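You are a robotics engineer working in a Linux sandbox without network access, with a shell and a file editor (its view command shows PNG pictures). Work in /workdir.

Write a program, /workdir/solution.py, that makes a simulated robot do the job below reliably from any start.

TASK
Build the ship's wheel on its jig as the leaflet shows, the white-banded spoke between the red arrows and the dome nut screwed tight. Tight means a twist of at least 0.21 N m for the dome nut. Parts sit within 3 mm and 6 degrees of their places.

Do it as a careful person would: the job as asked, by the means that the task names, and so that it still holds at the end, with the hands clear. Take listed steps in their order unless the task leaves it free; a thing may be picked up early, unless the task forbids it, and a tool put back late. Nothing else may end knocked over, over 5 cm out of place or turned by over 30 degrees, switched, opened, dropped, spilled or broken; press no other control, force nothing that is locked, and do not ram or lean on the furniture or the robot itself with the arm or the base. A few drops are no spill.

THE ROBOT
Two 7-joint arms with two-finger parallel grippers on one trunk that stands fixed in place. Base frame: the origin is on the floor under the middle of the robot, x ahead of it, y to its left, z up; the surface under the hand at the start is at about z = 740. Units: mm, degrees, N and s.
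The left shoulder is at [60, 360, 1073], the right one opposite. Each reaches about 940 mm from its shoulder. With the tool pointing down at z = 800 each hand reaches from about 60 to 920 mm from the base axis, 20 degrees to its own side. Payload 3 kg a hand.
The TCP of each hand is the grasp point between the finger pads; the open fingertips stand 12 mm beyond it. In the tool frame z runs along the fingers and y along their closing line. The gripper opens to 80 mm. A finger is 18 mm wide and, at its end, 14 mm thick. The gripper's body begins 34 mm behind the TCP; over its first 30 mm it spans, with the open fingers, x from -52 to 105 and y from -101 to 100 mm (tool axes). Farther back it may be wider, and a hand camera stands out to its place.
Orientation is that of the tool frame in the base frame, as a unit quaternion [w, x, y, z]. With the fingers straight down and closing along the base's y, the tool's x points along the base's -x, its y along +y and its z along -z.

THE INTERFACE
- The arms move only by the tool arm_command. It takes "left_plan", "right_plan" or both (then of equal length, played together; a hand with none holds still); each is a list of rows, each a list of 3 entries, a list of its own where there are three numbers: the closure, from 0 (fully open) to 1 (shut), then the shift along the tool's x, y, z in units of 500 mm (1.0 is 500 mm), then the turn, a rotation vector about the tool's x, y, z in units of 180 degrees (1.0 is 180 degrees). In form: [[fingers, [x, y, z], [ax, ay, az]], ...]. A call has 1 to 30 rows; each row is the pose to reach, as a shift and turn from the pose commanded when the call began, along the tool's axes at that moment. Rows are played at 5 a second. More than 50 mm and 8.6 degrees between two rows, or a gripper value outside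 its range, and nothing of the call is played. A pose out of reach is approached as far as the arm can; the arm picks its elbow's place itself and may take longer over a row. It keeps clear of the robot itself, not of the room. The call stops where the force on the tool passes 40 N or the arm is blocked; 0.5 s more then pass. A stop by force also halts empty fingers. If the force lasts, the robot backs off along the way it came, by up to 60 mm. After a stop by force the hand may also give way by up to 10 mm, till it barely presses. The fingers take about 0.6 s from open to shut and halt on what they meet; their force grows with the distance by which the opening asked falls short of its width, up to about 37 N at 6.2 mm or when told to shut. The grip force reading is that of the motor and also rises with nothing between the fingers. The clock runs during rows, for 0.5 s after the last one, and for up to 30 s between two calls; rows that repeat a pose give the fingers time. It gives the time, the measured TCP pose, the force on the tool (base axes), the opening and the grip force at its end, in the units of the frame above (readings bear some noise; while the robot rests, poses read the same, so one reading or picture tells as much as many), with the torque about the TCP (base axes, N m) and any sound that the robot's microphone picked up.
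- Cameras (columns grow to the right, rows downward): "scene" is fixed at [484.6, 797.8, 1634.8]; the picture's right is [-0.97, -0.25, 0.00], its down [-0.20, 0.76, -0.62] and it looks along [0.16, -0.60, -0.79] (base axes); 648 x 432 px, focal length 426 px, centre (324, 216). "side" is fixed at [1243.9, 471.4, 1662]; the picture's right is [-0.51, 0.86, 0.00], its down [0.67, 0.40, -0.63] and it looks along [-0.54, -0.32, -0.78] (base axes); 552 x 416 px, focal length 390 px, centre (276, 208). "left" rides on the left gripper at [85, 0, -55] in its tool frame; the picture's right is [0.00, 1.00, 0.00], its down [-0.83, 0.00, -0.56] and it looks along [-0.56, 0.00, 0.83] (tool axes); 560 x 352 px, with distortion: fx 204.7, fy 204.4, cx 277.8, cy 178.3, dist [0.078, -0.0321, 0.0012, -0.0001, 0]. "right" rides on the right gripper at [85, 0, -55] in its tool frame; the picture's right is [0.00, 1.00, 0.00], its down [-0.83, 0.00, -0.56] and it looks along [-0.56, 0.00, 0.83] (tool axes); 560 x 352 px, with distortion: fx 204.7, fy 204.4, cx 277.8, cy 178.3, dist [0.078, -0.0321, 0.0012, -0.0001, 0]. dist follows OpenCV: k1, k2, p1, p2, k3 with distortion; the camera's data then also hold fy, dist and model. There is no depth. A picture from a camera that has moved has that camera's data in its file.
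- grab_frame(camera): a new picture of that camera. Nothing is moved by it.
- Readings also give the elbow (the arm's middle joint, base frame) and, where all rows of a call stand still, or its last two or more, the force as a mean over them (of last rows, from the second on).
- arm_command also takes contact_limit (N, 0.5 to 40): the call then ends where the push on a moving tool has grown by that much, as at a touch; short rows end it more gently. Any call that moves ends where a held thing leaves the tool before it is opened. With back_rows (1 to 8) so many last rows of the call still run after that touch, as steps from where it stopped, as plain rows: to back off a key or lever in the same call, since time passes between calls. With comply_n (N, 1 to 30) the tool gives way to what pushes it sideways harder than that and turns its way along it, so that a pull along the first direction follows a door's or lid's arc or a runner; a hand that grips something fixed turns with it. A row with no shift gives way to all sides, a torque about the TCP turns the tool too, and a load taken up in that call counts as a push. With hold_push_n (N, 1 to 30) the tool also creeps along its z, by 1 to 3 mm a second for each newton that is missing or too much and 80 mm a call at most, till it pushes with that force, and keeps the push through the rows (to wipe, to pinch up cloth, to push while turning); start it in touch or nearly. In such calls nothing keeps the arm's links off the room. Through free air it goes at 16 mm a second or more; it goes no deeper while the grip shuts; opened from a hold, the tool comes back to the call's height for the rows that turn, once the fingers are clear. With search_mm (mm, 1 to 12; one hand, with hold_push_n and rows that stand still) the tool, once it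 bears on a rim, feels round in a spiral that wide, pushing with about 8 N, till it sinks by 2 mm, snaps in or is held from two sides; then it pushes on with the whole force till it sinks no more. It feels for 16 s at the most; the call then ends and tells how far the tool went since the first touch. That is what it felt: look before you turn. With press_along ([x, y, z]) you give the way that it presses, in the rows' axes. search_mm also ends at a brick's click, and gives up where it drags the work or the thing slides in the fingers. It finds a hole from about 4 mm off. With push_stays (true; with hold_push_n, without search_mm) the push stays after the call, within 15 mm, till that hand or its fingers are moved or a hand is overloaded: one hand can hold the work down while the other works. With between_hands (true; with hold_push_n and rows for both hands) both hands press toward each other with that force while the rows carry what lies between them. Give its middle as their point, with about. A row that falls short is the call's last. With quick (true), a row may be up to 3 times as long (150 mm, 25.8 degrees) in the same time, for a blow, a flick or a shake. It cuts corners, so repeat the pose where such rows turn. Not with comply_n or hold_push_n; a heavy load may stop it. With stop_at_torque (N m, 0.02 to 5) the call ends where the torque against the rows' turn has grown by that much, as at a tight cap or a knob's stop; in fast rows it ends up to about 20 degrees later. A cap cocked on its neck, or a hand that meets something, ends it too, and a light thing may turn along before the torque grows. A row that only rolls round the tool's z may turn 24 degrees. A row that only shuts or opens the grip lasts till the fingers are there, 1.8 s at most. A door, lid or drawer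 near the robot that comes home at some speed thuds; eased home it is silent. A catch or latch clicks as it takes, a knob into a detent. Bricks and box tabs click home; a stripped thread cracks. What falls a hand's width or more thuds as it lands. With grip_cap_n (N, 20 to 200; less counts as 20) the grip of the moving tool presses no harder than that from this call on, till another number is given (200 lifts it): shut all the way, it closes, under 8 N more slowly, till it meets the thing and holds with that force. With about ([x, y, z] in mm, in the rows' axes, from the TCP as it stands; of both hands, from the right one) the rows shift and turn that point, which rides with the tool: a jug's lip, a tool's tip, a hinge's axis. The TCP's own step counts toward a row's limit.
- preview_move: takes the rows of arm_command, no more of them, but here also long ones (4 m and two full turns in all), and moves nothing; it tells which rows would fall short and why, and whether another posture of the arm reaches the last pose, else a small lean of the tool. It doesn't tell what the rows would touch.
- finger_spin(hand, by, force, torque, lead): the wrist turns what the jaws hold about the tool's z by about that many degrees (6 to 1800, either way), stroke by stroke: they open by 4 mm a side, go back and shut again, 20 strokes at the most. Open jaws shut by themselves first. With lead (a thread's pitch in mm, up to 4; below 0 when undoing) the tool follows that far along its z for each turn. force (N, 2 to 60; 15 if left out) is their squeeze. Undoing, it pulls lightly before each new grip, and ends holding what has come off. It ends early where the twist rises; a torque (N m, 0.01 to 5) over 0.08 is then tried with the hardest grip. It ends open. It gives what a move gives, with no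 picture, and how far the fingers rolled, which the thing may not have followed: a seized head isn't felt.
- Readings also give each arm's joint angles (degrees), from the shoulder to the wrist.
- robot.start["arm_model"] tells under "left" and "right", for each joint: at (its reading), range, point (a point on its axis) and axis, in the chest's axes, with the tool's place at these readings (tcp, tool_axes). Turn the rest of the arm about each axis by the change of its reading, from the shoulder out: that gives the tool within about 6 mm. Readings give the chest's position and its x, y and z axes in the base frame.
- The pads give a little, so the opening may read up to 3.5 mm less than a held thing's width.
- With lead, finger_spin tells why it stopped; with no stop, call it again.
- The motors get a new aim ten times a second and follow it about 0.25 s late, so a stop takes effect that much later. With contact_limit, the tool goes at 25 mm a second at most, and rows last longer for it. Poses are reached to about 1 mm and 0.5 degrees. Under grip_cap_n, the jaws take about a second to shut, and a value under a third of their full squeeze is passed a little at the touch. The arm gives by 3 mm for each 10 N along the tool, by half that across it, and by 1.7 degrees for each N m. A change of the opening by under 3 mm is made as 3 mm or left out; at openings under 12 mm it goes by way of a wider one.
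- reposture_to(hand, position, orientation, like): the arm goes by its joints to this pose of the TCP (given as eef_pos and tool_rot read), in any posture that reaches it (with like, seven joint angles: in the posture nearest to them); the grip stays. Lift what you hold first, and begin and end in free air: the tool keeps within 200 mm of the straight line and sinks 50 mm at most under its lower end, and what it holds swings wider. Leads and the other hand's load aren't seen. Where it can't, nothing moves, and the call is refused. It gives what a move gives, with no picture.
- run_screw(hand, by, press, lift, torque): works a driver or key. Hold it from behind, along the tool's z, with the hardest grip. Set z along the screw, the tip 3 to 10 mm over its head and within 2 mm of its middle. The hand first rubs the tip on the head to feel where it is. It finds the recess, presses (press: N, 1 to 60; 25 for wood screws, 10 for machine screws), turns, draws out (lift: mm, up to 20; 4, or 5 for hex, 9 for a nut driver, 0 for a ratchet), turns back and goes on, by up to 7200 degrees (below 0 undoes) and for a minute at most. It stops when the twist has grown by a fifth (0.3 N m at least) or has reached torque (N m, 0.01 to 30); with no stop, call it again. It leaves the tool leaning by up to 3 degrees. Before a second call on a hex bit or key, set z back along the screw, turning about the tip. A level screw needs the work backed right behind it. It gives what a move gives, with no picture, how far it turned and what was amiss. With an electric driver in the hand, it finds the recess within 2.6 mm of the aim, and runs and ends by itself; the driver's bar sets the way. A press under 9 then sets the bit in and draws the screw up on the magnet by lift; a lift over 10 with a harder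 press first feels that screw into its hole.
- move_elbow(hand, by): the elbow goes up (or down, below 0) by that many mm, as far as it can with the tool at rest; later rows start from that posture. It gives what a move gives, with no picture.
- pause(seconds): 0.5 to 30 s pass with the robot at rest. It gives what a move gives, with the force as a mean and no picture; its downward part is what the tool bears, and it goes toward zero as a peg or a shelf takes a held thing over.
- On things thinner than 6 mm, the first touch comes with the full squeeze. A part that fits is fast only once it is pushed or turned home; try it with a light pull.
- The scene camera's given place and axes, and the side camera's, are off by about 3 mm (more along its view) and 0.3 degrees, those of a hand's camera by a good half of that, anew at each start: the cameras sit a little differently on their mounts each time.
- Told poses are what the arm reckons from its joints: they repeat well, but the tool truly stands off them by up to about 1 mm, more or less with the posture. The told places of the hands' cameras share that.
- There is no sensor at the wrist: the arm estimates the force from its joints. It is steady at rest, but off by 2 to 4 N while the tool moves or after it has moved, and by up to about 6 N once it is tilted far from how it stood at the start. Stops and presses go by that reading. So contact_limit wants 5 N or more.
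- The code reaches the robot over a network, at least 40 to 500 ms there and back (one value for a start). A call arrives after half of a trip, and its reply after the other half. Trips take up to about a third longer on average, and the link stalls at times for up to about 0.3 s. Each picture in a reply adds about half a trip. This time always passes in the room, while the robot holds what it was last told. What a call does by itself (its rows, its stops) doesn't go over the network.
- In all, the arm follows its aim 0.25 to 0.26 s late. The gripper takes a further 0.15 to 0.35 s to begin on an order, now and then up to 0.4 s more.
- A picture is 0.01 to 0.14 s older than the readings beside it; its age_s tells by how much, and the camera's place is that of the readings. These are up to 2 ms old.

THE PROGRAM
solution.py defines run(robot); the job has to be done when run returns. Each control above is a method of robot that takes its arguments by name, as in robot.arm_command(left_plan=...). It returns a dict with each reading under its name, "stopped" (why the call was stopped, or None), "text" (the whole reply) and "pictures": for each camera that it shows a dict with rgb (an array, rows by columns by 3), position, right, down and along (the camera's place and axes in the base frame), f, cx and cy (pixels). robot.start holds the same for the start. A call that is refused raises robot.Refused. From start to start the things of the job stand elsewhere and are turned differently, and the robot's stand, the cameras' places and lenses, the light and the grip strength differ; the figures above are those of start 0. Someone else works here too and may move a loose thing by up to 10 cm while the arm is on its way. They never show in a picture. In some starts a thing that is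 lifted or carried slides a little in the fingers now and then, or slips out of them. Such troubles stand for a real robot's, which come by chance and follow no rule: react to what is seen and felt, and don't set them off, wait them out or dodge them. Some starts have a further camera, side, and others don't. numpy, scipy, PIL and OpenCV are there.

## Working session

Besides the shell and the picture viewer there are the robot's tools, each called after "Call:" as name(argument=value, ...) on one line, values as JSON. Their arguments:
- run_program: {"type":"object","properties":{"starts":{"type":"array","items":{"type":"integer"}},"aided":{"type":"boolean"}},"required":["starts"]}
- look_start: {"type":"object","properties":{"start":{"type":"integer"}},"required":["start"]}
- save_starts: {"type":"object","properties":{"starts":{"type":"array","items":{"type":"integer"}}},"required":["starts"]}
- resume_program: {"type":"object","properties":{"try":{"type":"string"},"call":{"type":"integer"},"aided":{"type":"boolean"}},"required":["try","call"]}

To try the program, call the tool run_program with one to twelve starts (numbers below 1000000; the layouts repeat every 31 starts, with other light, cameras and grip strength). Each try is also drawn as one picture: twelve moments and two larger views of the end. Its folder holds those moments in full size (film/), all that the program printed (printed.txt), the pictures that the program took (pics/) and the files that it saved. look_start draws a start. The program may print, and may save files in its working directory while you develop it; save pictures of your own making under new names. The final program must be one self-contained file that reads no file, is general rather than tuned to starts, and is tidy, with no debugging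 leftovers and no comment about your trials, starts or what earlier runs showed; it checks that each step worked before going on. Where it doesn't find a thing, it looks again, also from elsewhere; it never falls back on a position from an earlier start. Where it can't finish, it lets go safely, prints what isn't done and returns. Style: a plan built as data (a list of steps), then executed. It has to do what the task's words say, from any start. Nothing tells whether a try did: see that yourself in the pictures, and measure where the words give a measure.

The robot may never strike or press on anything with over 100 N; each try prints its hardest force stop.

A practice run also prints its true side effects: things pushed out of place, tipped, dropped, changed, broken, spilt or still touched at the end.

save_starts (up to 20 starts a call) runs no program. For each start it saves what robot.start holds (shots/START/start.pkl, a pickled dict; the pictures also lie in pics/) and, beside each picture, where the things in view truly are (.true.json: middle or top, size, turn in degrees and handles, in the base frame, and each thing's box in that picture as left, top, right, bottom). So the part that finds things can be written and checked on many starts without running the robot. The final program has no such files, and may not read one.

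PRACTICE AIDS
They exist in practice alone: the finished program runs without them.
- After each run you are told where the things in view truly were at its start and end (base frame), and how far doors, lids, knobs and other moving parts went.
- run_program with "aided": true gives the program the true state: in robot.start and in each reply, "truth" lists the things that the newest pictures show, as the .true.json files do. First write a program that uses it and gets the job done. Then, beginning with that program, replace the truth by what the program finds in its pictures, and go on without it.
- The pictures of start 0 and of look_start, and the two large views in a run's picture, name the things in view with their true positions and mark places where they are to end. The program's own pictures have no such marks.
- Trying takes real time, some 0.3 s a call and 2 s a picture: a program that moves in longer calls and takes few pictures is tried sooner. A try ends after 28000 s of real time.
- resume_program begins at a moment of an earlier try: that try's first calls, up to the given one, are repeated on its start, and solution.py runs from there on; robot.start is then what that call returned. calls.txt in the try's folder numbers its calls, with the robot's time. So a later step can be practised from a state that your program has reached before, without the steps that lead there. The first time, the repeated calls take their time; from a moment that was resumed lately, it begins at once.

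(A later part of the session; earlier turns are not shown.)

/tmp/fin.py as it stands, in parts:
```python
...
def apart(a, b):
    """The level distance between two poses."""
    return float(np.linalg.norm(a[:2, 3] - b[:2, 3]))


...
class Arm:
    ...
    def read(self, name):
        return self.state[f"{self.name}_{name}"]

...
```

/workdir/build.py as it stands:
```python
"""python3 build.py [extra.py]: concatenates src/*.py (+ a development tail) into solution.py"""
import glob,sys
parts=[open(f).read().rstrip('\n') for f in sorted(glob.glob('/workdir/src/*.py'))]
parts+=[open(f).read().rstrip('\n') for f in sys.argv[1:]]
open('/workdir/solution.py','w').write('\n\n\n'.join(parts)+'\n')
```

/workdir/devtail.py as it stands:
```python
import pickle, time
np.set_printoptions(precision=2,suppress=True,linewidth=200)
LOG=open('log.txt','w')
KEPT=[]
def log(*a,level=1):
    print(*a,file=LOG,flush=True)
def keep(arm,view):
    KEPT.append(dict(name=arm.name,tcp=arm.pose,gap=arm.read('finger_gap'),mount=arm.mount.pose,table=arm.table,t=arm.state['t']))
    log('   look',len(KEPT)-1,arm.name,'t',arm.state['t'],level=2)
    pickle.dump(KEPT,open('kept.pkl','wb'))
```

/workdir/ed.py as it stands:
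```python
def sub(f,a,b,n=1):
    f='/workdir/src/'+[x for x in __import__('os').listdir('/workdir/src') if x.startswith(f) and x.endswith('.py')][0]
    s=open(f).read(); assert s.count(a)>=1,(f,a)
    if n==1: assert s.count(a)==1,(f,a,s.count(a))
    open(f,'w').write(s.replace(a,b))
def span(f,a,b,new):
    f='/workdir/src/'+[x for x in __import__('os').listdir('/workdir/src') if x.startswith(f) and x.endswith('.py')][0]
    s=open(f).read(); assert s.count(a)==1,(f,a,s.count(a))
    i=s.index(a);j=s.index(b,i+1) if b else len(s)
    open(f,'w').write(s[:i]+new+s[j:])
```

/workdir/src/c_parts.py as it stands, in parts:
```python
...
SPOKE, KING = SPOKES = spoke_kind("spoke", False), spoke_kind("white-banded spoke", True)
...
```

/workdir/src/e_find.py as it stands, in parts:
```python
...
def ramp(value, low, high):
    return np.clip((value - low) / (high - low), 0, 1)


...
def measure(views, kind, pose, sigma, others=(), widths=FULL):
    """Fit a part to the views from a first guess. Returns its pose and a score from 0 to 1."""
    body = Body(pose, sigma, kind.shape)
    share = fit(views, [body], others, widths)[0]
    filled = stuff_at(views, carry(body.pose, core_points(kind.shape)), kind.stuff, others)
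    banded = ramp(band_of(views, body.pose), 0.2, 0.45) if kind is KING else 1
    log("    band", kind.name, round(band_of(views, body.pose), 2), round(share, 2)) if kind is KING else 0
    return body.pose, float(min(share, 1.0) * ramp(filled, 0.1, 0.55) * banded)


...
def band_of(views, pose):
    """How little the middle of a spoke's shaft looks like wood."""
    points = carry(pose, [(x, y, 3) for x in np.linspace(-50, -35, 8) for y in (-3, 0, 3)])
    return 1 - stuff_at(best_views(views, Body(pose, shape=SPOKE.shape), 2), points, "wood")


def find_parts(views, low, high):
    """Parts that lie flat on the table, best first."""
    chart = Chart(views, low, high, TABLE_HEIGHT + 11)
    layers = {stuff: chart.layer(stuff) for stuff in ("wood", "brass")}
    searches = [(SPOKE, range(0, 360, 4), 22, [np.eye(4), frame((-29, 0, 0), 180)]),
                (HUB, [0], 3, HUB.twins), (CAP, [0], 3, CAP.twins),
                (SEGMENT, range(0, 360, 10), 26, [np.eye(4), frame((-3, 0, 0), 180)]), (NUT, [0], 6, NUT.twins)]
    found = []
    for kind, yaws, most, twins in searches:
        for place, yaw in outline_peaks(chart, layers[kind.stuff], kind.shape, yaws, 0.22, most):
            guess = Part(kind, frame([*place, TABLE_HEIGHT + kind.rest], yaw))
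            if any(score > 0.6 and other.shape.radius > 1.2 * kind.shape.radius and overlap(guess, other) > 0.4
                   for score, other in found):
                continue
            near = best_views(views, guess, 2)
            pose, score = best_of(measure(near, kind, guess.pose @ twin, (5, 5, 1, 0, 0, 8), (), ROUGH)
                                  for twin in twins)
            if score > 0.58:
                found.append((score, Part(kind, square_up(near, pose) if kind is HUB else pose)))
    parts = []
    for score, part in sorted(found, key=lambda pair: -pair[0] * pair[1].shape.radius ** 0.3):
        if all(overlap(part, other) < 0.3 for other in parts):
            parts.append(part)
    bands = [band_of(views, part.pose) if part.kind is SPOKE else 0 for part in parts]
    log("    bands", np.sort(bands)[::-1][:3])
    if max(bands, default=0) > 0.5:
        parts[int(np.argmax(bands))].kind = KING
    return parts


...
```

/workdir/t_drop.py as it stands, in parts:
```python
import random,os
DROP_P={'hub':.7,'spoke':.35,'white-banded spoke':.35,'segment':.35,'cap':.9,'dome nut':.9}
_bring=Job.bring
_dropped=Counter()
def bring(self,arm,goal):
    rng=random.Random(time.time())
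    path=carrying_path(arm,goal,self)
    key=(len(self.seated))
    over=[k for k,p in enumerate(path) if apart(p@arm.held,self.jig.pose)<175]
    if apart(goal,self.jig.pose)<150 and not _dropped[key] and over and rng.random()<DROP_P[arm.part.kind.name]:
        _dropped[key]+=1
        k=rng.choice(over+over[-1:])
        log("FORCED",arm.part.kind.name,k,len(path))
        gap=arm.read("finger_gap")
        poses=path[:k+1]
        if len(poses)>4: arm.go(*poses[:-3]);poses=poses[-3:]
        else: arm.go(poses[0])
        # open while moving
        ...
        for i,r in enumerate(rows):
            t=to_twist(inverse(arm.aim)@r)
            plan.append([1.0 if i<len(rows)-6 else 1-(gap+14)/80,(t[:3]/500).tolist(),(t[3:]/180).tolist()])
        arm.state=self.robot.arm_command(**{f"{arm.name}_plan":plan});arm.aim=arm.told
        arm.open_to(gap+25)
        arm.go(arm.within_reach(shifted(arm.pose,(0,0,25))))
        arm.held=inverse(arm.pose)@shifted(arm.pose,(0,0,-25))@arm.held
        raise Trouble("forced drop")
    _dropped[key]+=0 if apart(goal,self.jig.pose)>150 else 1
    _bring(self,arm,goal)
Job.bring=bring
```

Call:
run_program(starts=[93,94,96,98,99,100,102,104,121,122])

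```text
start 93: the program ran to its end; ended at 881 s after 396 calls; force stops 0; side effects: none; picture: runs/027_start93/film.png
truly, at the start (base frame, mm): wheel hub middle [791.0, -93.0, 758.0], turned 5.0 degrees; wheel spoke middle [732.0, 451.0, 751.0], turned 89.0 degrees; rim segment middle [502.0, -221.0, 750.0], turned 164.0 degrees; wheel spoke middle [593.0, 386.0, 751.0], turned -94.0 degrees; rim segment middle [623.0, -426.0, 750.0], turned 56.0 degrees; king spoke middle [642.0, 489.0, 751.0], turned 90.0 degrees; rim segment middle [563.0, -112.0, 750.0], turned -3.0 degrees; wheel spoke middle [851.0, 463.0, 751.0], turned -113.0 degrees; rim segment middle [576.0, -231.0, 750.0], turned 11.0 degrees; wheel spoke middle [488.0, 432.0, 751.0], turned -86.0 degrees; rim segment middle [503.0, -29.0, 750.0], turned -11.0 degrees; wheel spoke middle [688.0, 439.0, 751.0], turned -90.0 degrees; rim segment middle [635.0, -270.0, 750.0], turned -4.0 degrees; wheel spoke middle [775.0, 436.0, 751.0], turned -90.0 degrees; rim segment middle [676.0, -155.0, 750.0], turned -2.0 degrees; wheel spoke middle [548.0, 464.0, 751.0], turned 90.0 degrees
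truly, at the end (base frame, mm): wheel hub middle [685.0, 120.0, 770.0], turned 0.0 degrees; wheel spoke middle [684.0, 224.0, 763.0], turned 90.0 degrees; rim segment middle [577.0, 75.0, 762.0], turned -157.0 degrees; wheel spoke middle [758.0, 47.0, 763.0], turned -45.0 degrees; rim segment middle [576.0, 164.0, 762.0], turned 158.0 degrees; king spoke middle [788.0, 120.0, 763.0], turned 0.0 degrees; rim segment middle [729.0, 228.0, 762.0], turned 67.0 degrees; wheel spoke middle [611.0, 47.0, 763.0], turned -135.0 degrees; rim segment middle [640.0, 229.0, 762.0], turned 113.0 degrees; wheel spoke middle [684.0, 17.0, 763.0], turned -90.0 degrees; rim segment middle [793.0, 166.0, 762.0], turned 23.0 degrees; wheel spoke middle [612.0, 193.0, 763.0], turned 135.0 degrees; rim segment middle [639.0, 12.0, 762.0], turned -112.0 degrees; wheel spoke middle [582.0, 120.0, 763.0], turned -180.0 degrees; rim segment middle [793.0, 75.0, 762.0], turned -22.0 degrees; wheel spoke middle [758.0, 194.0, 763.0], turned 45.0 degrees

start 94: the program ran to its end; ended at 1071 s after 398 calls; force stops 0; side effects: none; picture: runs/027_start94/film.png
truly, at the start (base frame, mm): wheel hub middle [677.0, -119.0, 758.0], turned -173.0 degrees; wheel spoke middle [587.0, 451.0, 751.0], turned 89.0 degrees; rim segment middle [335.0, -183.0, 750.0], turned 5.0 degrees; wheel spoke middle [443.0, 386.0, 751.0], turned -90.0 degrees; rim segment middle [406.0, -304.0, 750.0], turned 0.0 degrees; king spoke middle [488.0, 411.0, 751.0], turned 88.0 degrees; rim segment middle [488.0, -168.0, 750.0], turned -5.0 degrees; wheel spoke middle [719.0, 410.0, 751.0], turned 120.0 degrees; rim segment middle [435.0, -440.0, 750.0], turned -152.0 degrees; wheel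 spoke middle [342.0, 400.0, 751.0], turned -88.0 degrees; rim segment middle [577.0, -243.0, 750.0], turned 53.0 degrees; wheel spoke middle [541.0, 378.0, 751.0], turned -87.0 degrees; rim segment middle [486.0, -306.0, 750.0], turned -3.0 degrees; wheel spoke middle [625.0, 386.0, 751.0], turned -90.0 degrees; rim segment middle [804.0, -205.0, 750.0], turned -51.0 degrees; wheel spoke middle [398.0, 426.0, 751.0], turned 87.0 degrees
truly, at the end (base frame, mm): wheel hub middle [535.0, 70.0, 770.0], turned 180.0 degrees; wheel spoke middle [608.0, 143.0, 763.0], turned 45.0 degrees; rim segment middle [489.0, 178.0, 762.0], turned 112.0 degrees; wheel spoke middle [535.0, -33.0, 763.0], turned -90.0 degrees; rim segment middle [579.0, 178.0, 762.0], turned 67.0 degrees; king spoke middle [638.0, 70.0, 763.0], turned 0.0 degrees; rim segment middle [643.0, 25.0, 762.0], turned -23.0 degrees; wheel spoke middle [535.0, 173.0, 763.0], turned 90.0 degrees; rim segment middle [490.0, -38.0, 762.0], turned -112.0 degrees; wheel spoke middle [461.0, 143.0, 763.0], turned 135.0 degrees; rim segment middle [426.0, 25.0, 762.0], turned -157.0 degrees; wheel spoke middle [431.0, 70.0, 763.0], turned -180.0 degrees; rim segment middle [643.0, 114.0, 762.0], turned 22.0 degrees; wheel spoke middle [461.0, -3.0, 763.0], turned -135.0 degrees; rim segment middle [580.0, -38.0, 762.0], turned -68.0 degrees; wheel spoke middle [608.0, -3.0, 763.0], turned -45.0 degrees

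start 96: the program ran to its end; ended at 948 s after 395 calls; force stops 0; side effects: none; picture: runs/027_start96/film.png
truly, at the start (base frame, mm): wheel hub middle [708.0, -45.0, 758.0], turned 150.0 degrees; wheel spoke middle [636.0, 471.0, 751.0], turned 91.0 degrees; rim segment middle [391.0, -156.0, 750.0], turned -3.0 degrees; wheel spoke middle [492.0, 392.0, 751.0], turned -88.0 degrees; rim segment middle [401.0, -285.0, 750.0], turned 7.0 degrees; king spoke middle [537.0, 448.0, 751.0], turned 93.0 degrees; rim segment middle [453.0, -176.0, 750.0], turned -1.0 degrees; wheel spoke middle [731.0, 491.0, 751.0], turned 81.0 degrees; rim segment middle [519.0, -276.0, 750.0], turned 14.0 degrees; wheel spoke middle [387.0, 423.0, 751.0], turned -96.0 degrees; rim segment middle [528.0, -169.0, 750.0], turned -18.0 degrees; wheel spoke middle [584.0, 436.0, 751.0], turned -90.0 degrees; rim segment middle [661.0, -181.0, 750.0], turned -28.0 degrees; wheel spoke middle [675.0, 436.0, 751.0], turned -90.0 degrees; rim segment middle [850.0, -173.0, 750.0], turned 145.0 degrees; wheel spoke middle [446.0, 479.0, 751.0], turned 88.0 degrees
truly, at the end (base frame, mm): wheel hub middle [585.0, 120.0, 770.0], turned -180.0 degrees; wheel spoke middle [584.0, 224.0, 763.0], turned 90.0 degrees; rim segment middle [539.0, 228.0, 762.0], turned 113.0 degrees; wheel spoke middle [585.0, 16.0, 763.0], turned -90.0 degrees; rim segment middle [540.0, 12.0, 762.0], turned -113.0 degrees; king spoke middle [689.0, 120.0, 763.0], turned 0.0 degrees; rim segment middle [629.0, 229.0, 762.0], turned 68.0 degrees; wheel spoke middle [658.0, 193.0, 763.0], turned 45.0 degrees; rim segment middle [629.0, 12.0, 762.0], turned -66.0 degrees; wheel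 spoke middle [511.0, 193.0, 763.0], turned 135.0 degrees; rim segment middle [693.0, 166.0, 762.0], turned 23.0 degrees; wheel spoke middle [511.0, 47.0, 763.0], turned -135.0 degrees; rim segment middle [693.0, 75.0, 762.0], turned -24.0 degrees; wheel spoke middle [482.0, 120.0, 763.0], turned -180.0 degrees; rim segment middle [477.0, 75.0, 762.0], turned -158.0 degrees; wheel spoke middle [657.0, 47.0, 763.0], turned -45.0 degrees

start 98: the program ran to its end; ended at 834 s after 397 calls; force stops 0; side effects: none; picture: runs/027_start98/film.png
truly, at the start (base frame, mm): wheel hub middle [613.0, -122.0, 758.0], turned 30.0 degrees; wheel spoke middle [530.0, 464.0, 751.0], turned 90.0 degrees; rim segment middle [291.0, -126.0, 750.0], turned 0.0 degrees; wheel spoke middle [397.0, 422.0, 751.0], turned -92.0 degrees; rim segment middle [303.0, -250.0, 750.0], turned -175.0 degrees; king spoke middle [439.0, 464.0, 751.0], turned 90.0 degrees; rim segment middle [412.0, -104.0, 750.0], turned 152.0 degrees; wheel spoke middle [615.0, 501.0, 751.0], turned 90.0 degrees; rim segment middle [374.0, -218.0, 750.0], turned -9.0 degrees; wheel spoke middle [304.0, 462.0, 751.0], turned -90.0 degrees; rim segment middle [402.0, -349.0, 750.0], turned -61.0 degrees; wheel spoke middle [491.0, 456.0, 751.0], turned -90.0 degrees; rim segment middle [461.0, -247.0, 750.0], turned 41.0 degrees; wheel spoke middle [571.0, 424.0, 751.0], turned -88.0 degrees; rim segment middle [514.0, -110.0, 750.0], turned -13.0 degrees; wheel spoke middle [347.0, 468.0, 751.0], turned 92.0 degrees
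truly, at the end (base frame, mm): wheel hub middle [485.0, 120.0, 770.0], turned 0.0 degrees; wheel spoke middle [559.0, 193.0, 763.0], turned 45.0 degrees; rim segment middle [531.0, 228.0, 762.0], turned 68.0 degrees; wheel spoke middle [381.0, 120.0, 763.0], turned 180.0 degrees; rim segment middle [377.0, 75.0, 762.0], turned -157.0 degrees; king spoke middle [588.0, 119.0, 763.0], turned 0.0 degrees; rim segment middle [377.0, 165.0, 762.0], turned 157.0 degrees; wheel spoke middle [486.0, 224.0, 763.0], turned 90.0 degrees; rim segment middle [439.0, 11.0, 762.0], turned -113.0 degrees; wheel spoke middle [411.0, 193.0, 763.0], turned 135.0 degrees; rim segment middle [530.0, 12.0, 762.0], turned -68.0 degrees; wheel spoke middle [485.0, 16.0, 763.0], turned -90.0 degrees; rim segment middle [594.0, 164.0, 762.0], turned 21.0 degrees; wheel spoke middle [412.0, 46.0, 763.0], turned -135.0 degrees; rim segment middle [440.0, 228.0, 762.0], turned 113.0 degrees; wheel spoke middle [558.0, 46.0, 763.0], turned -45.0 degrees

start 99: the program ran to its end; ended at 992 s after 423 calls; force stops 0; side effects: none; picture: runs/027_start99/film.png
truly, at the start (base frame, mm): wheel hub middle [745.0, -83.0, 758.0], turned -122.0 degrees; wheel spoke middle [630.0, 452.0, 751.0], turned 92.0 degrees; rim segment middle [437.0, -147.0, 750.0], turned 108.0 degrees; wheel spoke middle [492.0, 411.0, 751.0], turned -93.0 degrees; rim segment middle [407.0, -365.0, 750.0], turned -50.0 degrees; king spoke middle [539.0, 464.0, 751.0], turned 90.0 degrees; rim segment middle [725.0, -342.0, 750.0], turned -136.0 degrees; wheel spoke middle [764.0, 469.0, 751.0], turned 99.0 degrees; rim segment middle [396.0, -259.0, 750.0], turned 8.0 degrees; wheel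 spoke middle [392.0, 432.0, 751.0], turned -94.0 degrees; rim segment middle [583.0, -396.0, 750.0], turned -70.0 degrees; wheel spoke middle [584.0, 431.0, 751.0], turned -90.0 degrees; rim segment middle [487.0, -238.0, 750.0], turned -17.0 degrees; wheel spoke middle [686.0, 403.0, 751.0], turned -89.0 degrees; rim segment middle [608.0, -130.0, 750.0], turned 21.0 degrees; wheel spoke middle [437.0, 460.0, 751.0], turned 91.0 degrees
truly, at the end (base frame, mm): wheel hub middle [585.0, 120.0, 770.0], turned -90.0 degrees; wheel spoke middle [659.0, 193.0, 763.0], turned 45.0 degrees; rim segment middle [540.0, 228.0, 762.0], turned 113.0 degrees; wheel spoke middle [482.0, 120.0, 763.0], turned -180.0 degrees; rim segment middle [540.0, 12.0, 762.0], turned -112.0 degrees; king spoke middle [688.0, 120.0, 763.0], turned 0.0 degrees; rim segment middle [477.0, 164.0, 762.0], turned 158.0 degrees; wheel spoke middle [584.0, 224.0, 763.0], turned 90.0 degrees; rim segment middle [629.0, 229.0, 762.0], turned 67.0 degrees; wheel spoke middle [512.0, 193.0, 763.0], turned 135.0 degrees; rim segment middle [629.0, 13.0, 762.0], turned -67.0 degrees; wheel spoke middle [511.0, 47.0, 763.0], turned -135.0 degrees; rim segment middle [692.0, 75.0, 762.0], turned -23.0 degrees; wheel spoke middle [584.0, 18.0, 763.0], turned -90.0 degrees; rim segment middle [693.0, 165.0, 762.0], turned 22.0 degrees; wheel spoke middle [657.0, 47.0, 763.0], turned -45.0 degrees
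seat the segment at 202.5 degrees: the segment is no longer where it was
seat the segment at 292.5 degrees: the segment slipped out of the fingers

start 100: the program ran to its end; ended at 1045 s after 454 calls; force stops 0; side effects: none; picture: runs/027_start100/film.png
truly, at the start (base frame, mm): wheel hub middle [738.0, -64.0, 758.0], turned 90.0 degrees; wheel spoke middle [629.0, 486.0, 751.0], turned 94.0 degrees; rim segment middle [471.0, -109.0, 750.0], turned 126.0 degrees; wheel spoke middle [493.0, 455.0, 751.0], turned -89.0 degrees; rim segment middle [400.0, -372.0, 750.0], turned 15.0 degrees; king spoke middle [534.0, 467.0, 751.0], turned 89.0 degrees; rim segment middle [425.0, -289.0, 750.0], turned -79.0 degrees; wheel spoke middle [741.0, 452.0, 751.0], turned 81.0 degrees; rim segment middle [572.0, -366.0, 750.0], turned 50.0 degrees; wheel spoke middle [390.0, 311.0, 751.0], turned -92.0 degrees; rim segment middle [601.0, -82.0, 750.0], turned -110.0 degrees; wheel spoke middle [582.0, 482.0, 751.0], turned -89.0 degrees; rim segment middle [858.0, -158.0, 750.0], turned 101.0 degrees; wheel spoke middle [686.0, 394.0, 751.0], turned -89.0 degrees; rim segment middle [379.0, 22.0, 750.0], turned -172.0 degrees; wheel spoke middle [442.0, 435.0, 751.0], turned 95.0 degrees
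truly, at the end (base frame, mm): wheel hub middle [585.0, 120.0, 770.0], turned 90.0 degrees; wheel spoke middle [512.0, 193.0, 763.0], turned 135.0 degrees; rim segment middle [693.0, 164.0, 762.0], turned 23.0 degrees; wheel spoke middle [511.0, 46.0, 763.0], turned -135.0 degrees; rim segment middle [477.0, 75.0, 762.0], turned -158.0 degrees; king spoke middle [688.0, 120.0, 763.0], turned 0.0 degrees; rim segment middle [630.0, 12.0, 762.0], turned -68.0 degrees; wheel spoke middle [658.0, 192.0, 763.0], turned 45.0 degrees; rim segment middle [692.0, 75.0, 762.0], turned -23.0 degrees; wheel spoke middle [658.0, 46.0, 763.0], turned -45.0 degrees; rim segment middle [541.0, 229.0, 762.0], turned 112.0 degrees; wheel spoke middle [482.0, 119.0, 763.0], turned -180.0 degrees; rim segment middle [540.0, 11.0, 762.0], turned -112.0 degrees; wheel spoke middle [584.0, 16.0, 763.0], turned -90.0 degrees; rim segment middle [630.0, 228.0, 762.0], turned 67.0 degrees; wheel spoke middle [586.0, 224.0, 763.0], turned 90.0 degrees

start 102: the program ran to its end; ended at 921 s after 408 calls; force stops 0; side effects: none; picture: runs/027_start102/film.png
truly, at the start (base frame, mm): wheel hub middle [676.0, -97.0, 758.0], turned 0.0 degrees; wheel spoke middle [626.0, 447.0, 751.0], turned 90.0 degrees; rim segment middle [382.0, -57.0, 750.0], turned -64.0 degrees; wheel spoke middle [493.0, 436.0, 751.0], turned -90.0 degrees; rim segment middle [398.0, -323.0, 750.0], turned 36.0 degrees; king spoke middle [534.0, 491.0, 751.0], turned 88.0 degrees; rim segment middle [450.0, -154.0, 750.0], turned 38.0 degrees; wheel spoke middle [800.0, 408.0, 751.0], turned 97.0 degrees; rim segment middle [471.0, -273.0, 750.0], turned 0.0 degrees; wheel spoke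 middle [386.0, 467.0, 751.0], turned -88.0 degrees; rim segment middle [521.0, -133.0, 750.0], turned 1.0 degrees; wheel spoke middle [579.0, 458.0, 751.0], turned -92.0 degrees; rim segment middle [501.0, -372.0, 750.0], turned -72.0 degrees; wheel spoke middle [677.0, 427.0, 751.0], turned -85.0 degrees; rim segment middle [588.0, -164.0, 750.0], turned -15.0 degrees; wheel spoke middle [432.0, 462.0, 751.0], turned 92.0 degrees
truly, at the end (base frame, mm): wheel hub middle [585.0, 120.0, 770.0], turned 0.0 degrees; wheel spoke middle [658.0, 194.0, 763.0], turned 45.0 degrees; rim segment middle [477.0, 165.0, 762.0], turned 158.0 degrees; wheel spoke middle [512.0, 47.0, 763.0], turned -135.0 degrees; rim segment middle [477.0, 74.0, 762.0], turned -157.0 degrees; king spoke middle [688.0, 120.0, 763.0], turned 0.0 degrees; rim segment middle [539.0, 228.0, 762.0], turned 113.0 degrees; wheel spoke middle [584.0, 223.0, 763.0], turned 90.0 degrees; rim segment middle [692.0, 75.0, 762.0], turned -23.0 degrees; wheel spoke middle [512.0, 194.0, 763.0], turned 135.0 degrees; rim segment middle [629.0, 228.0, 762.0], turned 68.0 degrees; wheel spoke middle [482.0, 120.0, 763.0], turned -180.0 degrees; rim segment middle [629.0, 11.0, 762.0], turned -67.0 degrees; wheel spoke middle [585.0, 16.0, 763.0], turned -90.0 degrees; rim segment middle [693.0, 166.0, 762.0], turned 23.0 degrees; wheel spoke middle [657.0, 47.0, 763.0], turned -45.0 degrees

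start 104: the program ran to its end; ended at 911 s after 430 calls; force stops 0; side effects: none; picture: runs/027_start104/film.png
truly, at the start (base frame, mm): wheel hub middle [813.0, -140.0, 758.0], turned 42.0 degrees; wheel spoke middle [731.0, 404.0, 751.0], turned 92.0 degrees; rim segment middle [498.0, -24.0, 750.0], turned 20.0 degrees; wheel spoke middle [593.0, 436.0, 751.0], turned -90.0 degrees; rim segment middle [506.0, -318.0, 750.0], turned -176.0 degrees; king spoke middle [638.0, 408.0, 751.0], turned 95.0 degrees; rim segment middle [539.0, -135.0, 750.0], turned -2.0 degrees; wheel spoke middle [884.0, 490.0, 751.0], turned 89.0 degrees; rim segment middle [572.0, -250.0, 750.0], turned 8.0 degrees; wheel spoke middle [488.0, 468.0, 751.0], turned -91.0 degrees; rim segment middle [601.0, -135.0, 750.0], turned -8.0 degrees; wheel spoke middle [684.0, 436.0, 751.0], turned -90.0 degrees; rim segment middle [627.0, -266.0, 750.0], turned -1.0 degrees; wheel spoke middle [812.0, 469.0, 751.0], turned -109.0 degrees; rim segment middle [715.0, -124.0, 750.0], turned -8.0 degrees; wheel spoke middle [535.0, 466.0, 751.0], turned 91.0 degrees
truly, at the end (base frame, mm): wheel hub middle [685.0, 120.0, 770.0], turned 90.0 degrees; wheel spoke middle [685.0, 224.0, 763.0], turned 90.0 degrees; rim segment middle [729.0, 229.0, 762.0], turned 68.0 degrees; wheel spoke middle [758.0, 47.0, 763.0], turned -45.0 degrees; rim segment middle [577.0, 75.0, 762.0], turned -158.0 degrees; king spoke middle [788.0, 120.0, 763.0], turned 0.0 degrees; rim segment middle [793.0, 165.0, 762.0], turned 22.0 degrees; wheel spoke middle [612.0, 193.0, 763.0], turned 135.0 degrees; rim segment middle [577.0, 164.0, 762.0], turned 158.0 degrees; wheel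 spoke middle [611.0, 47.0, 763.0], turned -135.0 degrees; rim segment middle [793.0, 76.0, 762.0], turned -22.0 degrees; wheel spoke middle [685.0, 17.0, 763.0], turned -90.0 degrees; rim segment middle [640.0, 229.0, 762.0], turned 113.0 degrees; wheel spoke middle [582.0, 120.0, 763.0], turned -180.0 degrees; rim segment middle [729.0, 12.0, 762.0], turned -68.0 degrees; wheel spoke middle [758.0, 193.0, 763.0], turned 45.0 degrees
seat the spoke at 315 degrees: the fingers did not get hold of the spoke

start 121: the program ran to its end; ended at 907 s after 398 calls; force stops 0; side effects: none; picture: runs/027_start121/film.png
truly, at the start (base frame, mm): wheel hub middle [688.0, -155.0, 758.0], turned -90.0 degrees; wheel spoke middle [530.0, 464.0, 751.0], turned 90.0 degrees; rim segment middle [326.0, -130.0, 750.0], turned -31.0 degrees; wheel spoke middle [397.0, 449.0, 751.0], turned -91.0 degrees; rim segment middle [506.0, -386.0, 750.0], turned 138.0 degrees; king spoke middle [440.0, 453.0, 751.0], turned 90.0 degrees; rim segment middle [407.0, -376.0, 750.0], turned -123.0 degrees; wheel spoke middle [655.0, 502.0, 751.0], turned 86.0 degrees; rim segment middle [348.0, -289.0, 750.0], turned -80.0 degrees; wheel spoke middle [305.0, 453.0, 751.0], turned -86.0 degrees; rim segment middle [395.0, -133.0, 750.0], turned -5.0 degrees; wheel spoke middle [481.0, 451.0, 751.0], turned -92.0 degrees; rim segment middle [433.0, -271.0, 750.0], turned 7.0 degrees; wheel spoke middle [596.0, 480.0, 751.0], turned -97.0 degrees; rim segment middle [584.0, -138.0, 750.0], turned -13.0 degrees; wheel spoke middle [348.0, 464.0, 751.0], turned 90.0 degrees
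truly, at the end (base frame, mm): wheel hub middle [485.0, 120.0, 770.0], turned -90.0 degrees; wheel spoke middle [485.0, 224.0, 763.0], turned 90.0 degrees; rim segment middle [529.0, 229.0, 762.0], turned 68.0 degrees; wheel spoke middle [382.0, 120.0, 763.0], turned -180.0 degrees; rim segment middle [377.0, 74.0, 762.0], turned -158.0 degrees; king spoke middle [589.0, 120.0, 763.0], turned 0.0 degrees; rim segment middle [440.0, 12.0, 762.0], turned -113.0 degrees; wheel spoke middle [558.0, 193.0, 763.0], turned 45.0 degrees; rim segment middle [530.0, 11.0, 762.0], turned -68.0 degrees; wheel spoke middle [412.0, 194.0, 763.0], turned 135.0 degrees; rim segment middle [377.0, 165.0, 762.0], turned 158.0 degrees; wheel spoke middle [412.0, 47.0, 763.0], turned -135.0 degrees; rim segment middle [594.0, 75.0, 762.0], turned -23.0 degrees; wheel spoke middle [485.0, 16.0, 763.0], turned -90.0 degrees; rim segment middle [440.0, 228.0, 762.0], turned 113.0 degrees; wheel spoke middle [558.0, 47.0, 763.0], turned -45.0 degrees

start 122: the program ran to its end; ended at 903 s after 396 calls; force stops 0; side effects: none; picture: runs/027_start122/film.png
truly, at the start (base frame, mm): wheel hub middle [684.0, -86.0, 758.0], turned 84.0 degrees; wheel spoke middle [578.0, 446.0, 751.0], turned 89.0 degrees; rim segment middle [352.0, -195.0, 750.0], turned -10.0 degrees; wheel spoke middle [443.0, 402.0, 751.0], turned -87.0 degrees; rim segment middle [354.0, -315.0, 750.0], turned -13.0 degrees; king spoke middle [494.0, 408.0, 751.0], turned 88.0 degrees; rim segment middle [462.0, -219.0, 750.0], turned -120.0 degrees; wheel spoke middle [722.0, 363.0, 751.0], turned 93.0 degrees; rim segment middle [549.0, -332.0, 750.0], turned 20.0 degrees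; wheel spoke middle [352.0, 430.0, 751.0], turned -95.0 degrees; rim segment middle [642.0, -397.0, 750.0], turned -49.0 degrees; wheel spoke middle [535.0, 409.0, 751.0], turned -91.0 degrees; rim segment middle [432.0, -318.0, 750.0], turned 0.0 degrees; wheel spoke middle [663.0, 324.0, 751.0], turned -87.0 degrees; rim segment middle [554.0, -218.0, 750.0], turned 9.0 degrees; wheel spoke middle [397.0, 414.0, 751.0], turned 90.0 degrees
truly, at the end (base frame, mm): wheel hub middle [535.0, 70.0, 770.0], turned 90.0 degrees; wheel spoke middle [608.0, 143.0, 763.0], turned 45.0 degrees; rim segment middle [579.0, -38.0, 762.0], turned -68.0 degrees; wheel spoke middle [462.0, -3.0, 763.0], turned -135.0 degrees; rim segment middle [490.0, -38.0, 762.0], turned -113.0 degrees; king spoke middle [638.0, 69.0, 763.0], turned 0.0 degrees; rim segment middle [427.0, 25.0, 762.0], turned -157.0 degrees; wheel spoke middle [608.0, -4.0, 763.0], turned -45.0 degrees; rim segment middle [580.0, 178.0, 762.0], turned 67.0 degrees; wheel spoke middle [462.0, 143.0, 763.0], turned 135.0 degrees; rim segment middle [643.0, 24.0, 762.0], turned -22.0 degrees; wheel spoke middle [431.0, 70.0, 763.0], turned -180.0 degrees; rim segment middle [491.0, 178.0, 762.0], turned 112.0 degrees; wheel spoke middle [535.0, -33.0, 763.0], turned -90.0 degrees; rim segment middle [643.0, 114.0, 762.0], turned 22.0 degrees; wheel spoke middle [536.0, 173.0, 763.0], turned 90.0 degrees
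```

```bash
cd /workdir && ./R 027 && for d in runs/027*; do echo -n "$d: "; grep -A14 "STEP tighten" $d/log.txt | grep -E " spin" | sed -E 's/.*rolled: ([0-9.]+).*strokes: [0-9]+.(, .stopped: the twist)?.*/\1\2/' | sed "s/, .stopped: the twist/T/" | tr '\n' ' '; grep -E "recheck dome nut 0" $d/log.txt | tail -1 | tr -s ' '; done; grep -h "bands" runs/027*/log.txt; grep -h " band " runs/027*/log.txt | awk '{print $4}' | sort -n | head -8 | tr '\n' ' '
```

```text
== 027_start100 |s270 relayl2 + ?seg(560,457,750 t0 0.87) |s225 relayr4 + ?dom(539,-119,740 t0 0.91) |g67.5 B B B B |nut F0.9 |check END []
== 027_start102 |g22.5 slid B B |g67.5 B |g157.5 slid |g337.5 slid |nut F0.9 |check END []
== 027_start104 |s135 relayl48 + ?spo(738,479,751 t0 0.92) |s315 !fingers did not get hold of the spoke + ?spo(610,345,751 t0 0.91) |nut F0.8 |check END []
== 027_start121 |g157.5 slid |nut F1.9 |check END []
== 027_start122 |g247.5 slid |nut F1.9 |check END []
== 027_start93 |hub F0.7 |check END []
== 027_start94 |nut F0.3 |check END []
== 027_start96 |check END []
== 027_start98 |check END []
== 027_start99 |hub F1.3 |g202.5 !segment is no longer where it was + ?seg(635,-227,750 t0 0.90) |g292.5 !SLIP + drop(r358,z28) ?seg(628,-245,750 t0 0.88) |g67.5 slid |nut F0.5 |check END []
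runs/027_start100: 1070.0 389.0T 60.0T  recheck dome nut 0.0 [ 0.13 -0.13 -0.56 -0.44 -0.48 -0. ] 0.79
runs/027_start102: 1090.0 364.0T 1.0T  recheck dome nut 0.0 [ 0.1 -0.15 -0.57 -0.08 -0.18 -0. ] 0.72
runs/027_start104: 1080.0 364.0T 1.0T  recheck dome nut 0.0 [-0.13 0.08 -0.88 0.1 0.06 -0. ] 0.79
runs/027_start121: 1070.0 389.0T 1.0T  recheck dome nut 0.0 [-0.04 0.23 -0.73 0.65 0.07 -0. ] 0.8
runs/027_start122: 1100.0 311.0T 1.0T  recheck dome nut 0.0 [ 0.17 0.02 -0.85 0.47 -1.08 0. ] 0.71
runs/027_start93: 1080.0 364.0T 2.0T  recheck dome nut 0.0 [-0.17 -0.12 -0.83 -0.3 0.33 0. ] 0.76
runs/027_start94: 1080.0 379.0T 90.0 91.0T 62.0T  recheck dome nut 0.0 [-0.07 -0.19 -0.61 -0.66 -0.14 -0. ] 0.82
runs/027_start96: 1090.0 364.0T 1.0T  recheck dome nut 0.0 [-0.17 0.05 -0.56 0.15 0.06 -0. ] 0.8
runs/027_start98: 1100.0 312.0T 1.0T  recheck dome nut 0.0 [-0.14 -0.13 -0.97 -0.55 0.68 0. ] 0.67
runs/027_start99: 1070.0 388.0T 0.0T  recheck dome nut 0.0 [ 0.11 -0.18 -0.53 -0.55 -0.25 -0. ] 0.7
    bands [0.95 0.02 0.02]
    bands [0.97 0.02 0.02]
    bands [0.98 0.02 0.02]
    bands [0.96 0.02 0.02]
    bands [0.94 0.02 0.02]
    bands [0.96 0.02 0.02]
    bands [0.99 0.02 0.02]
    bands [0.98 0.02 0.02]
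    bands [0.96 0.02 0.02]
    bands [0.94 0.02 0.02]
0.43 0.5 0.51 0.52 0.56 0.62 0.64 0.74 
```

```bash
cd /workdir && sed -n '/STEP seat the spoke at 315/,/STEP seat the segment at 22.5/p' runs/027_start104/log.txt | grep -v -E "^ *(cmd|swing|look|lie|rough|path|brought|sight)" | cut -c1-190 | head -24; grep -h -B1 -A1 " band white-banded spoke 0.[45]" runs/027*/log.txt | cut -c1-120 | head -20; sed -n '/STEP seat the segment at 67.5/,/STEP seat the segment at 157.5/p' runs/027_start100/log.txt | grep -E "lower|nominal|way" | cut -c1-150
```

```text
STEP seat the spoke at 315 degrees
 way left 8 final [592.84 419.92] lean 0 [128.  20. -97.] [ 54.  57. -21.]
 inspect [-0.38  0.02 -0.14  0.    0.    0.32] 0.91
 way left 8 final [592.87 420.3 ] lean 0 [128.  20. -96.] [ 54.  57. -21.]
 down stopped in row 7 (left hand): the force on the tool changed by as much as was asked; the commanded pose now lies on the row's line, as far along as the tool got [  0.2    0.63 -12.44  
TROUBLE the fingers did not get hold of the spoke
STEP seat the spoke at 315 degrees
 search spoke [592.87 420.3 ] [610.42 345.45 751.    -0.    -0.   -92.8 ] 0.91
   recheck spoke loose [ 0.    0.    0.21  0.47 -0.18  0.  ] 0.91
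 way left 8 final [610.42 345.45] lean 0 [125.  21. -91.] [ 54.  57. -21.]
 inspect [-0.43  0.25 -0.31  0.    0.    0.04] 0.91
 way left 8 final [610.69 345.87] lean 0 [124.  21. -91.] [ 54.  57. -21.]
 down None [-0.26  0.12 -0.01  0.24 -0.09  0.24] [-0.3, 1.1, 1.1] 28.1
 gap 21.7 36.0
  held [-0.75 -0.04  0.77  0.42  0.19 -0.17] 0.83 [] 
   refresh hub [0.33 0.18 0.18] 0.86
  lower  [ 0.03  0.23  1.14 -0.09  0.02 -0.24] [0.4, 0.9, 3.5]
 confirm [-0.08 -0.01  0.01  0.06 -0.2  -0.48] 0.89
   refresh spoke [-0.07 -0.01  0.01] 0.89
   refresh hub [ 0.01  0.05 -0.06] 0.87
 nominal [-0.15 -0.03 -0.46]
STEP seat the segment at 22.5 degrees
    band white-banded spoke 0.77 0.54
    band white-banded spoke 0.51 0.46
    band white-banded spoke 1.0 0.53
--
    band white-banded spoke 0.78 0.48
    band white-banded spoke 0.56 0.4
    band white-banded spoke 1.0 0.44
--
    band white-banded spoke 0.74 0.46
    band white-banded spoke 0.5 0.41
    band white-banded spoke 1.0 0.44
--
    band white-banded spoke 0.88 0.44
    band white-banded spoke 0.52 0.36
    band white-banded spoke 1.0 0.42
--
    band white-banded spoke 0.81 0.47
    band white-banded spoke 0.43 0.37
    band white-banded spoke 1.0 0.44
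 way left 6 final [376.81  21.58] lean 0 [142.  12. -35.] [ 118.   27. -190.]
 way left 6 final [376.85  21.66] lean 0 [142.  12. -35.] [ 118.   27. -190.]
  lower STOP [ 0.    0.26 19.08  0.3   0.12  0.23] [2.6, 0.7, 1.5]
  lower STOP [ 0.33  0.01 18.91 -0.09 -0.16  0.18] [2.1, 2.8, 2.7]
  lower STOP [ 0.31 -0.2  18.9   0.08  0.06  0.01] [0.8, 3.3, 1.6]
  lower STOP [-0.47 -0.12 18.92 -0.11  0.02  0.05] [0.4, 1.5, 2.1]
  lower  [-0.32  0.14  0.42  0.1   0.21  0.11] [1.1, 1.7, 2.5]
 nominal [-0.38 -0.95 -0.54]
```

```bash
cd /workdir && python3 - <<'EOF'
from ed import *
sub('e','ramp(band_of(views, body.pose), 0.2, 0.45)','ramp(band_of(views, body.pose), 0.1, 0.35)')
sub('e','''    log("    band", kind.name, round(band_of(views, body.pose), 2), round(share, 2)) if kind is KING else 0
''','')
sub('e','''    log("    bands", np.sort(bands)[::-1][:3])
''','')
s=open('t_drop.py').read()
s=s.replace("over=[k for k,p in enumerate(path) if apart(p@arm.held,self.jig.pose)<175]","over=list(range(len(path)))")
s=s.replace("if apart(goal,self.jig.pose)<150 and not _dropped[key] and over and","if _dropped[key]<2 and")
s=s.replace("    _dropped[key]+=0 if apart(goal,self.jig.pose)>150 else 1\n","")
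s=s.replace("{'hub':.7,'spoke':.35,'white-banded spoke':.35,'segment':.35,'cap':.9,'dome nut':.9}","{'hub':.6,'spoke':.35,'white-banded spoke':.6,'segment':.3,'cap':.6,'dome nut':.6}")
open('t_drop2.py','w').write(s)
EOF
python3 build.py devtail.py t_drop2.py && python3 -c "import solution"
```

```text
(no output)
```

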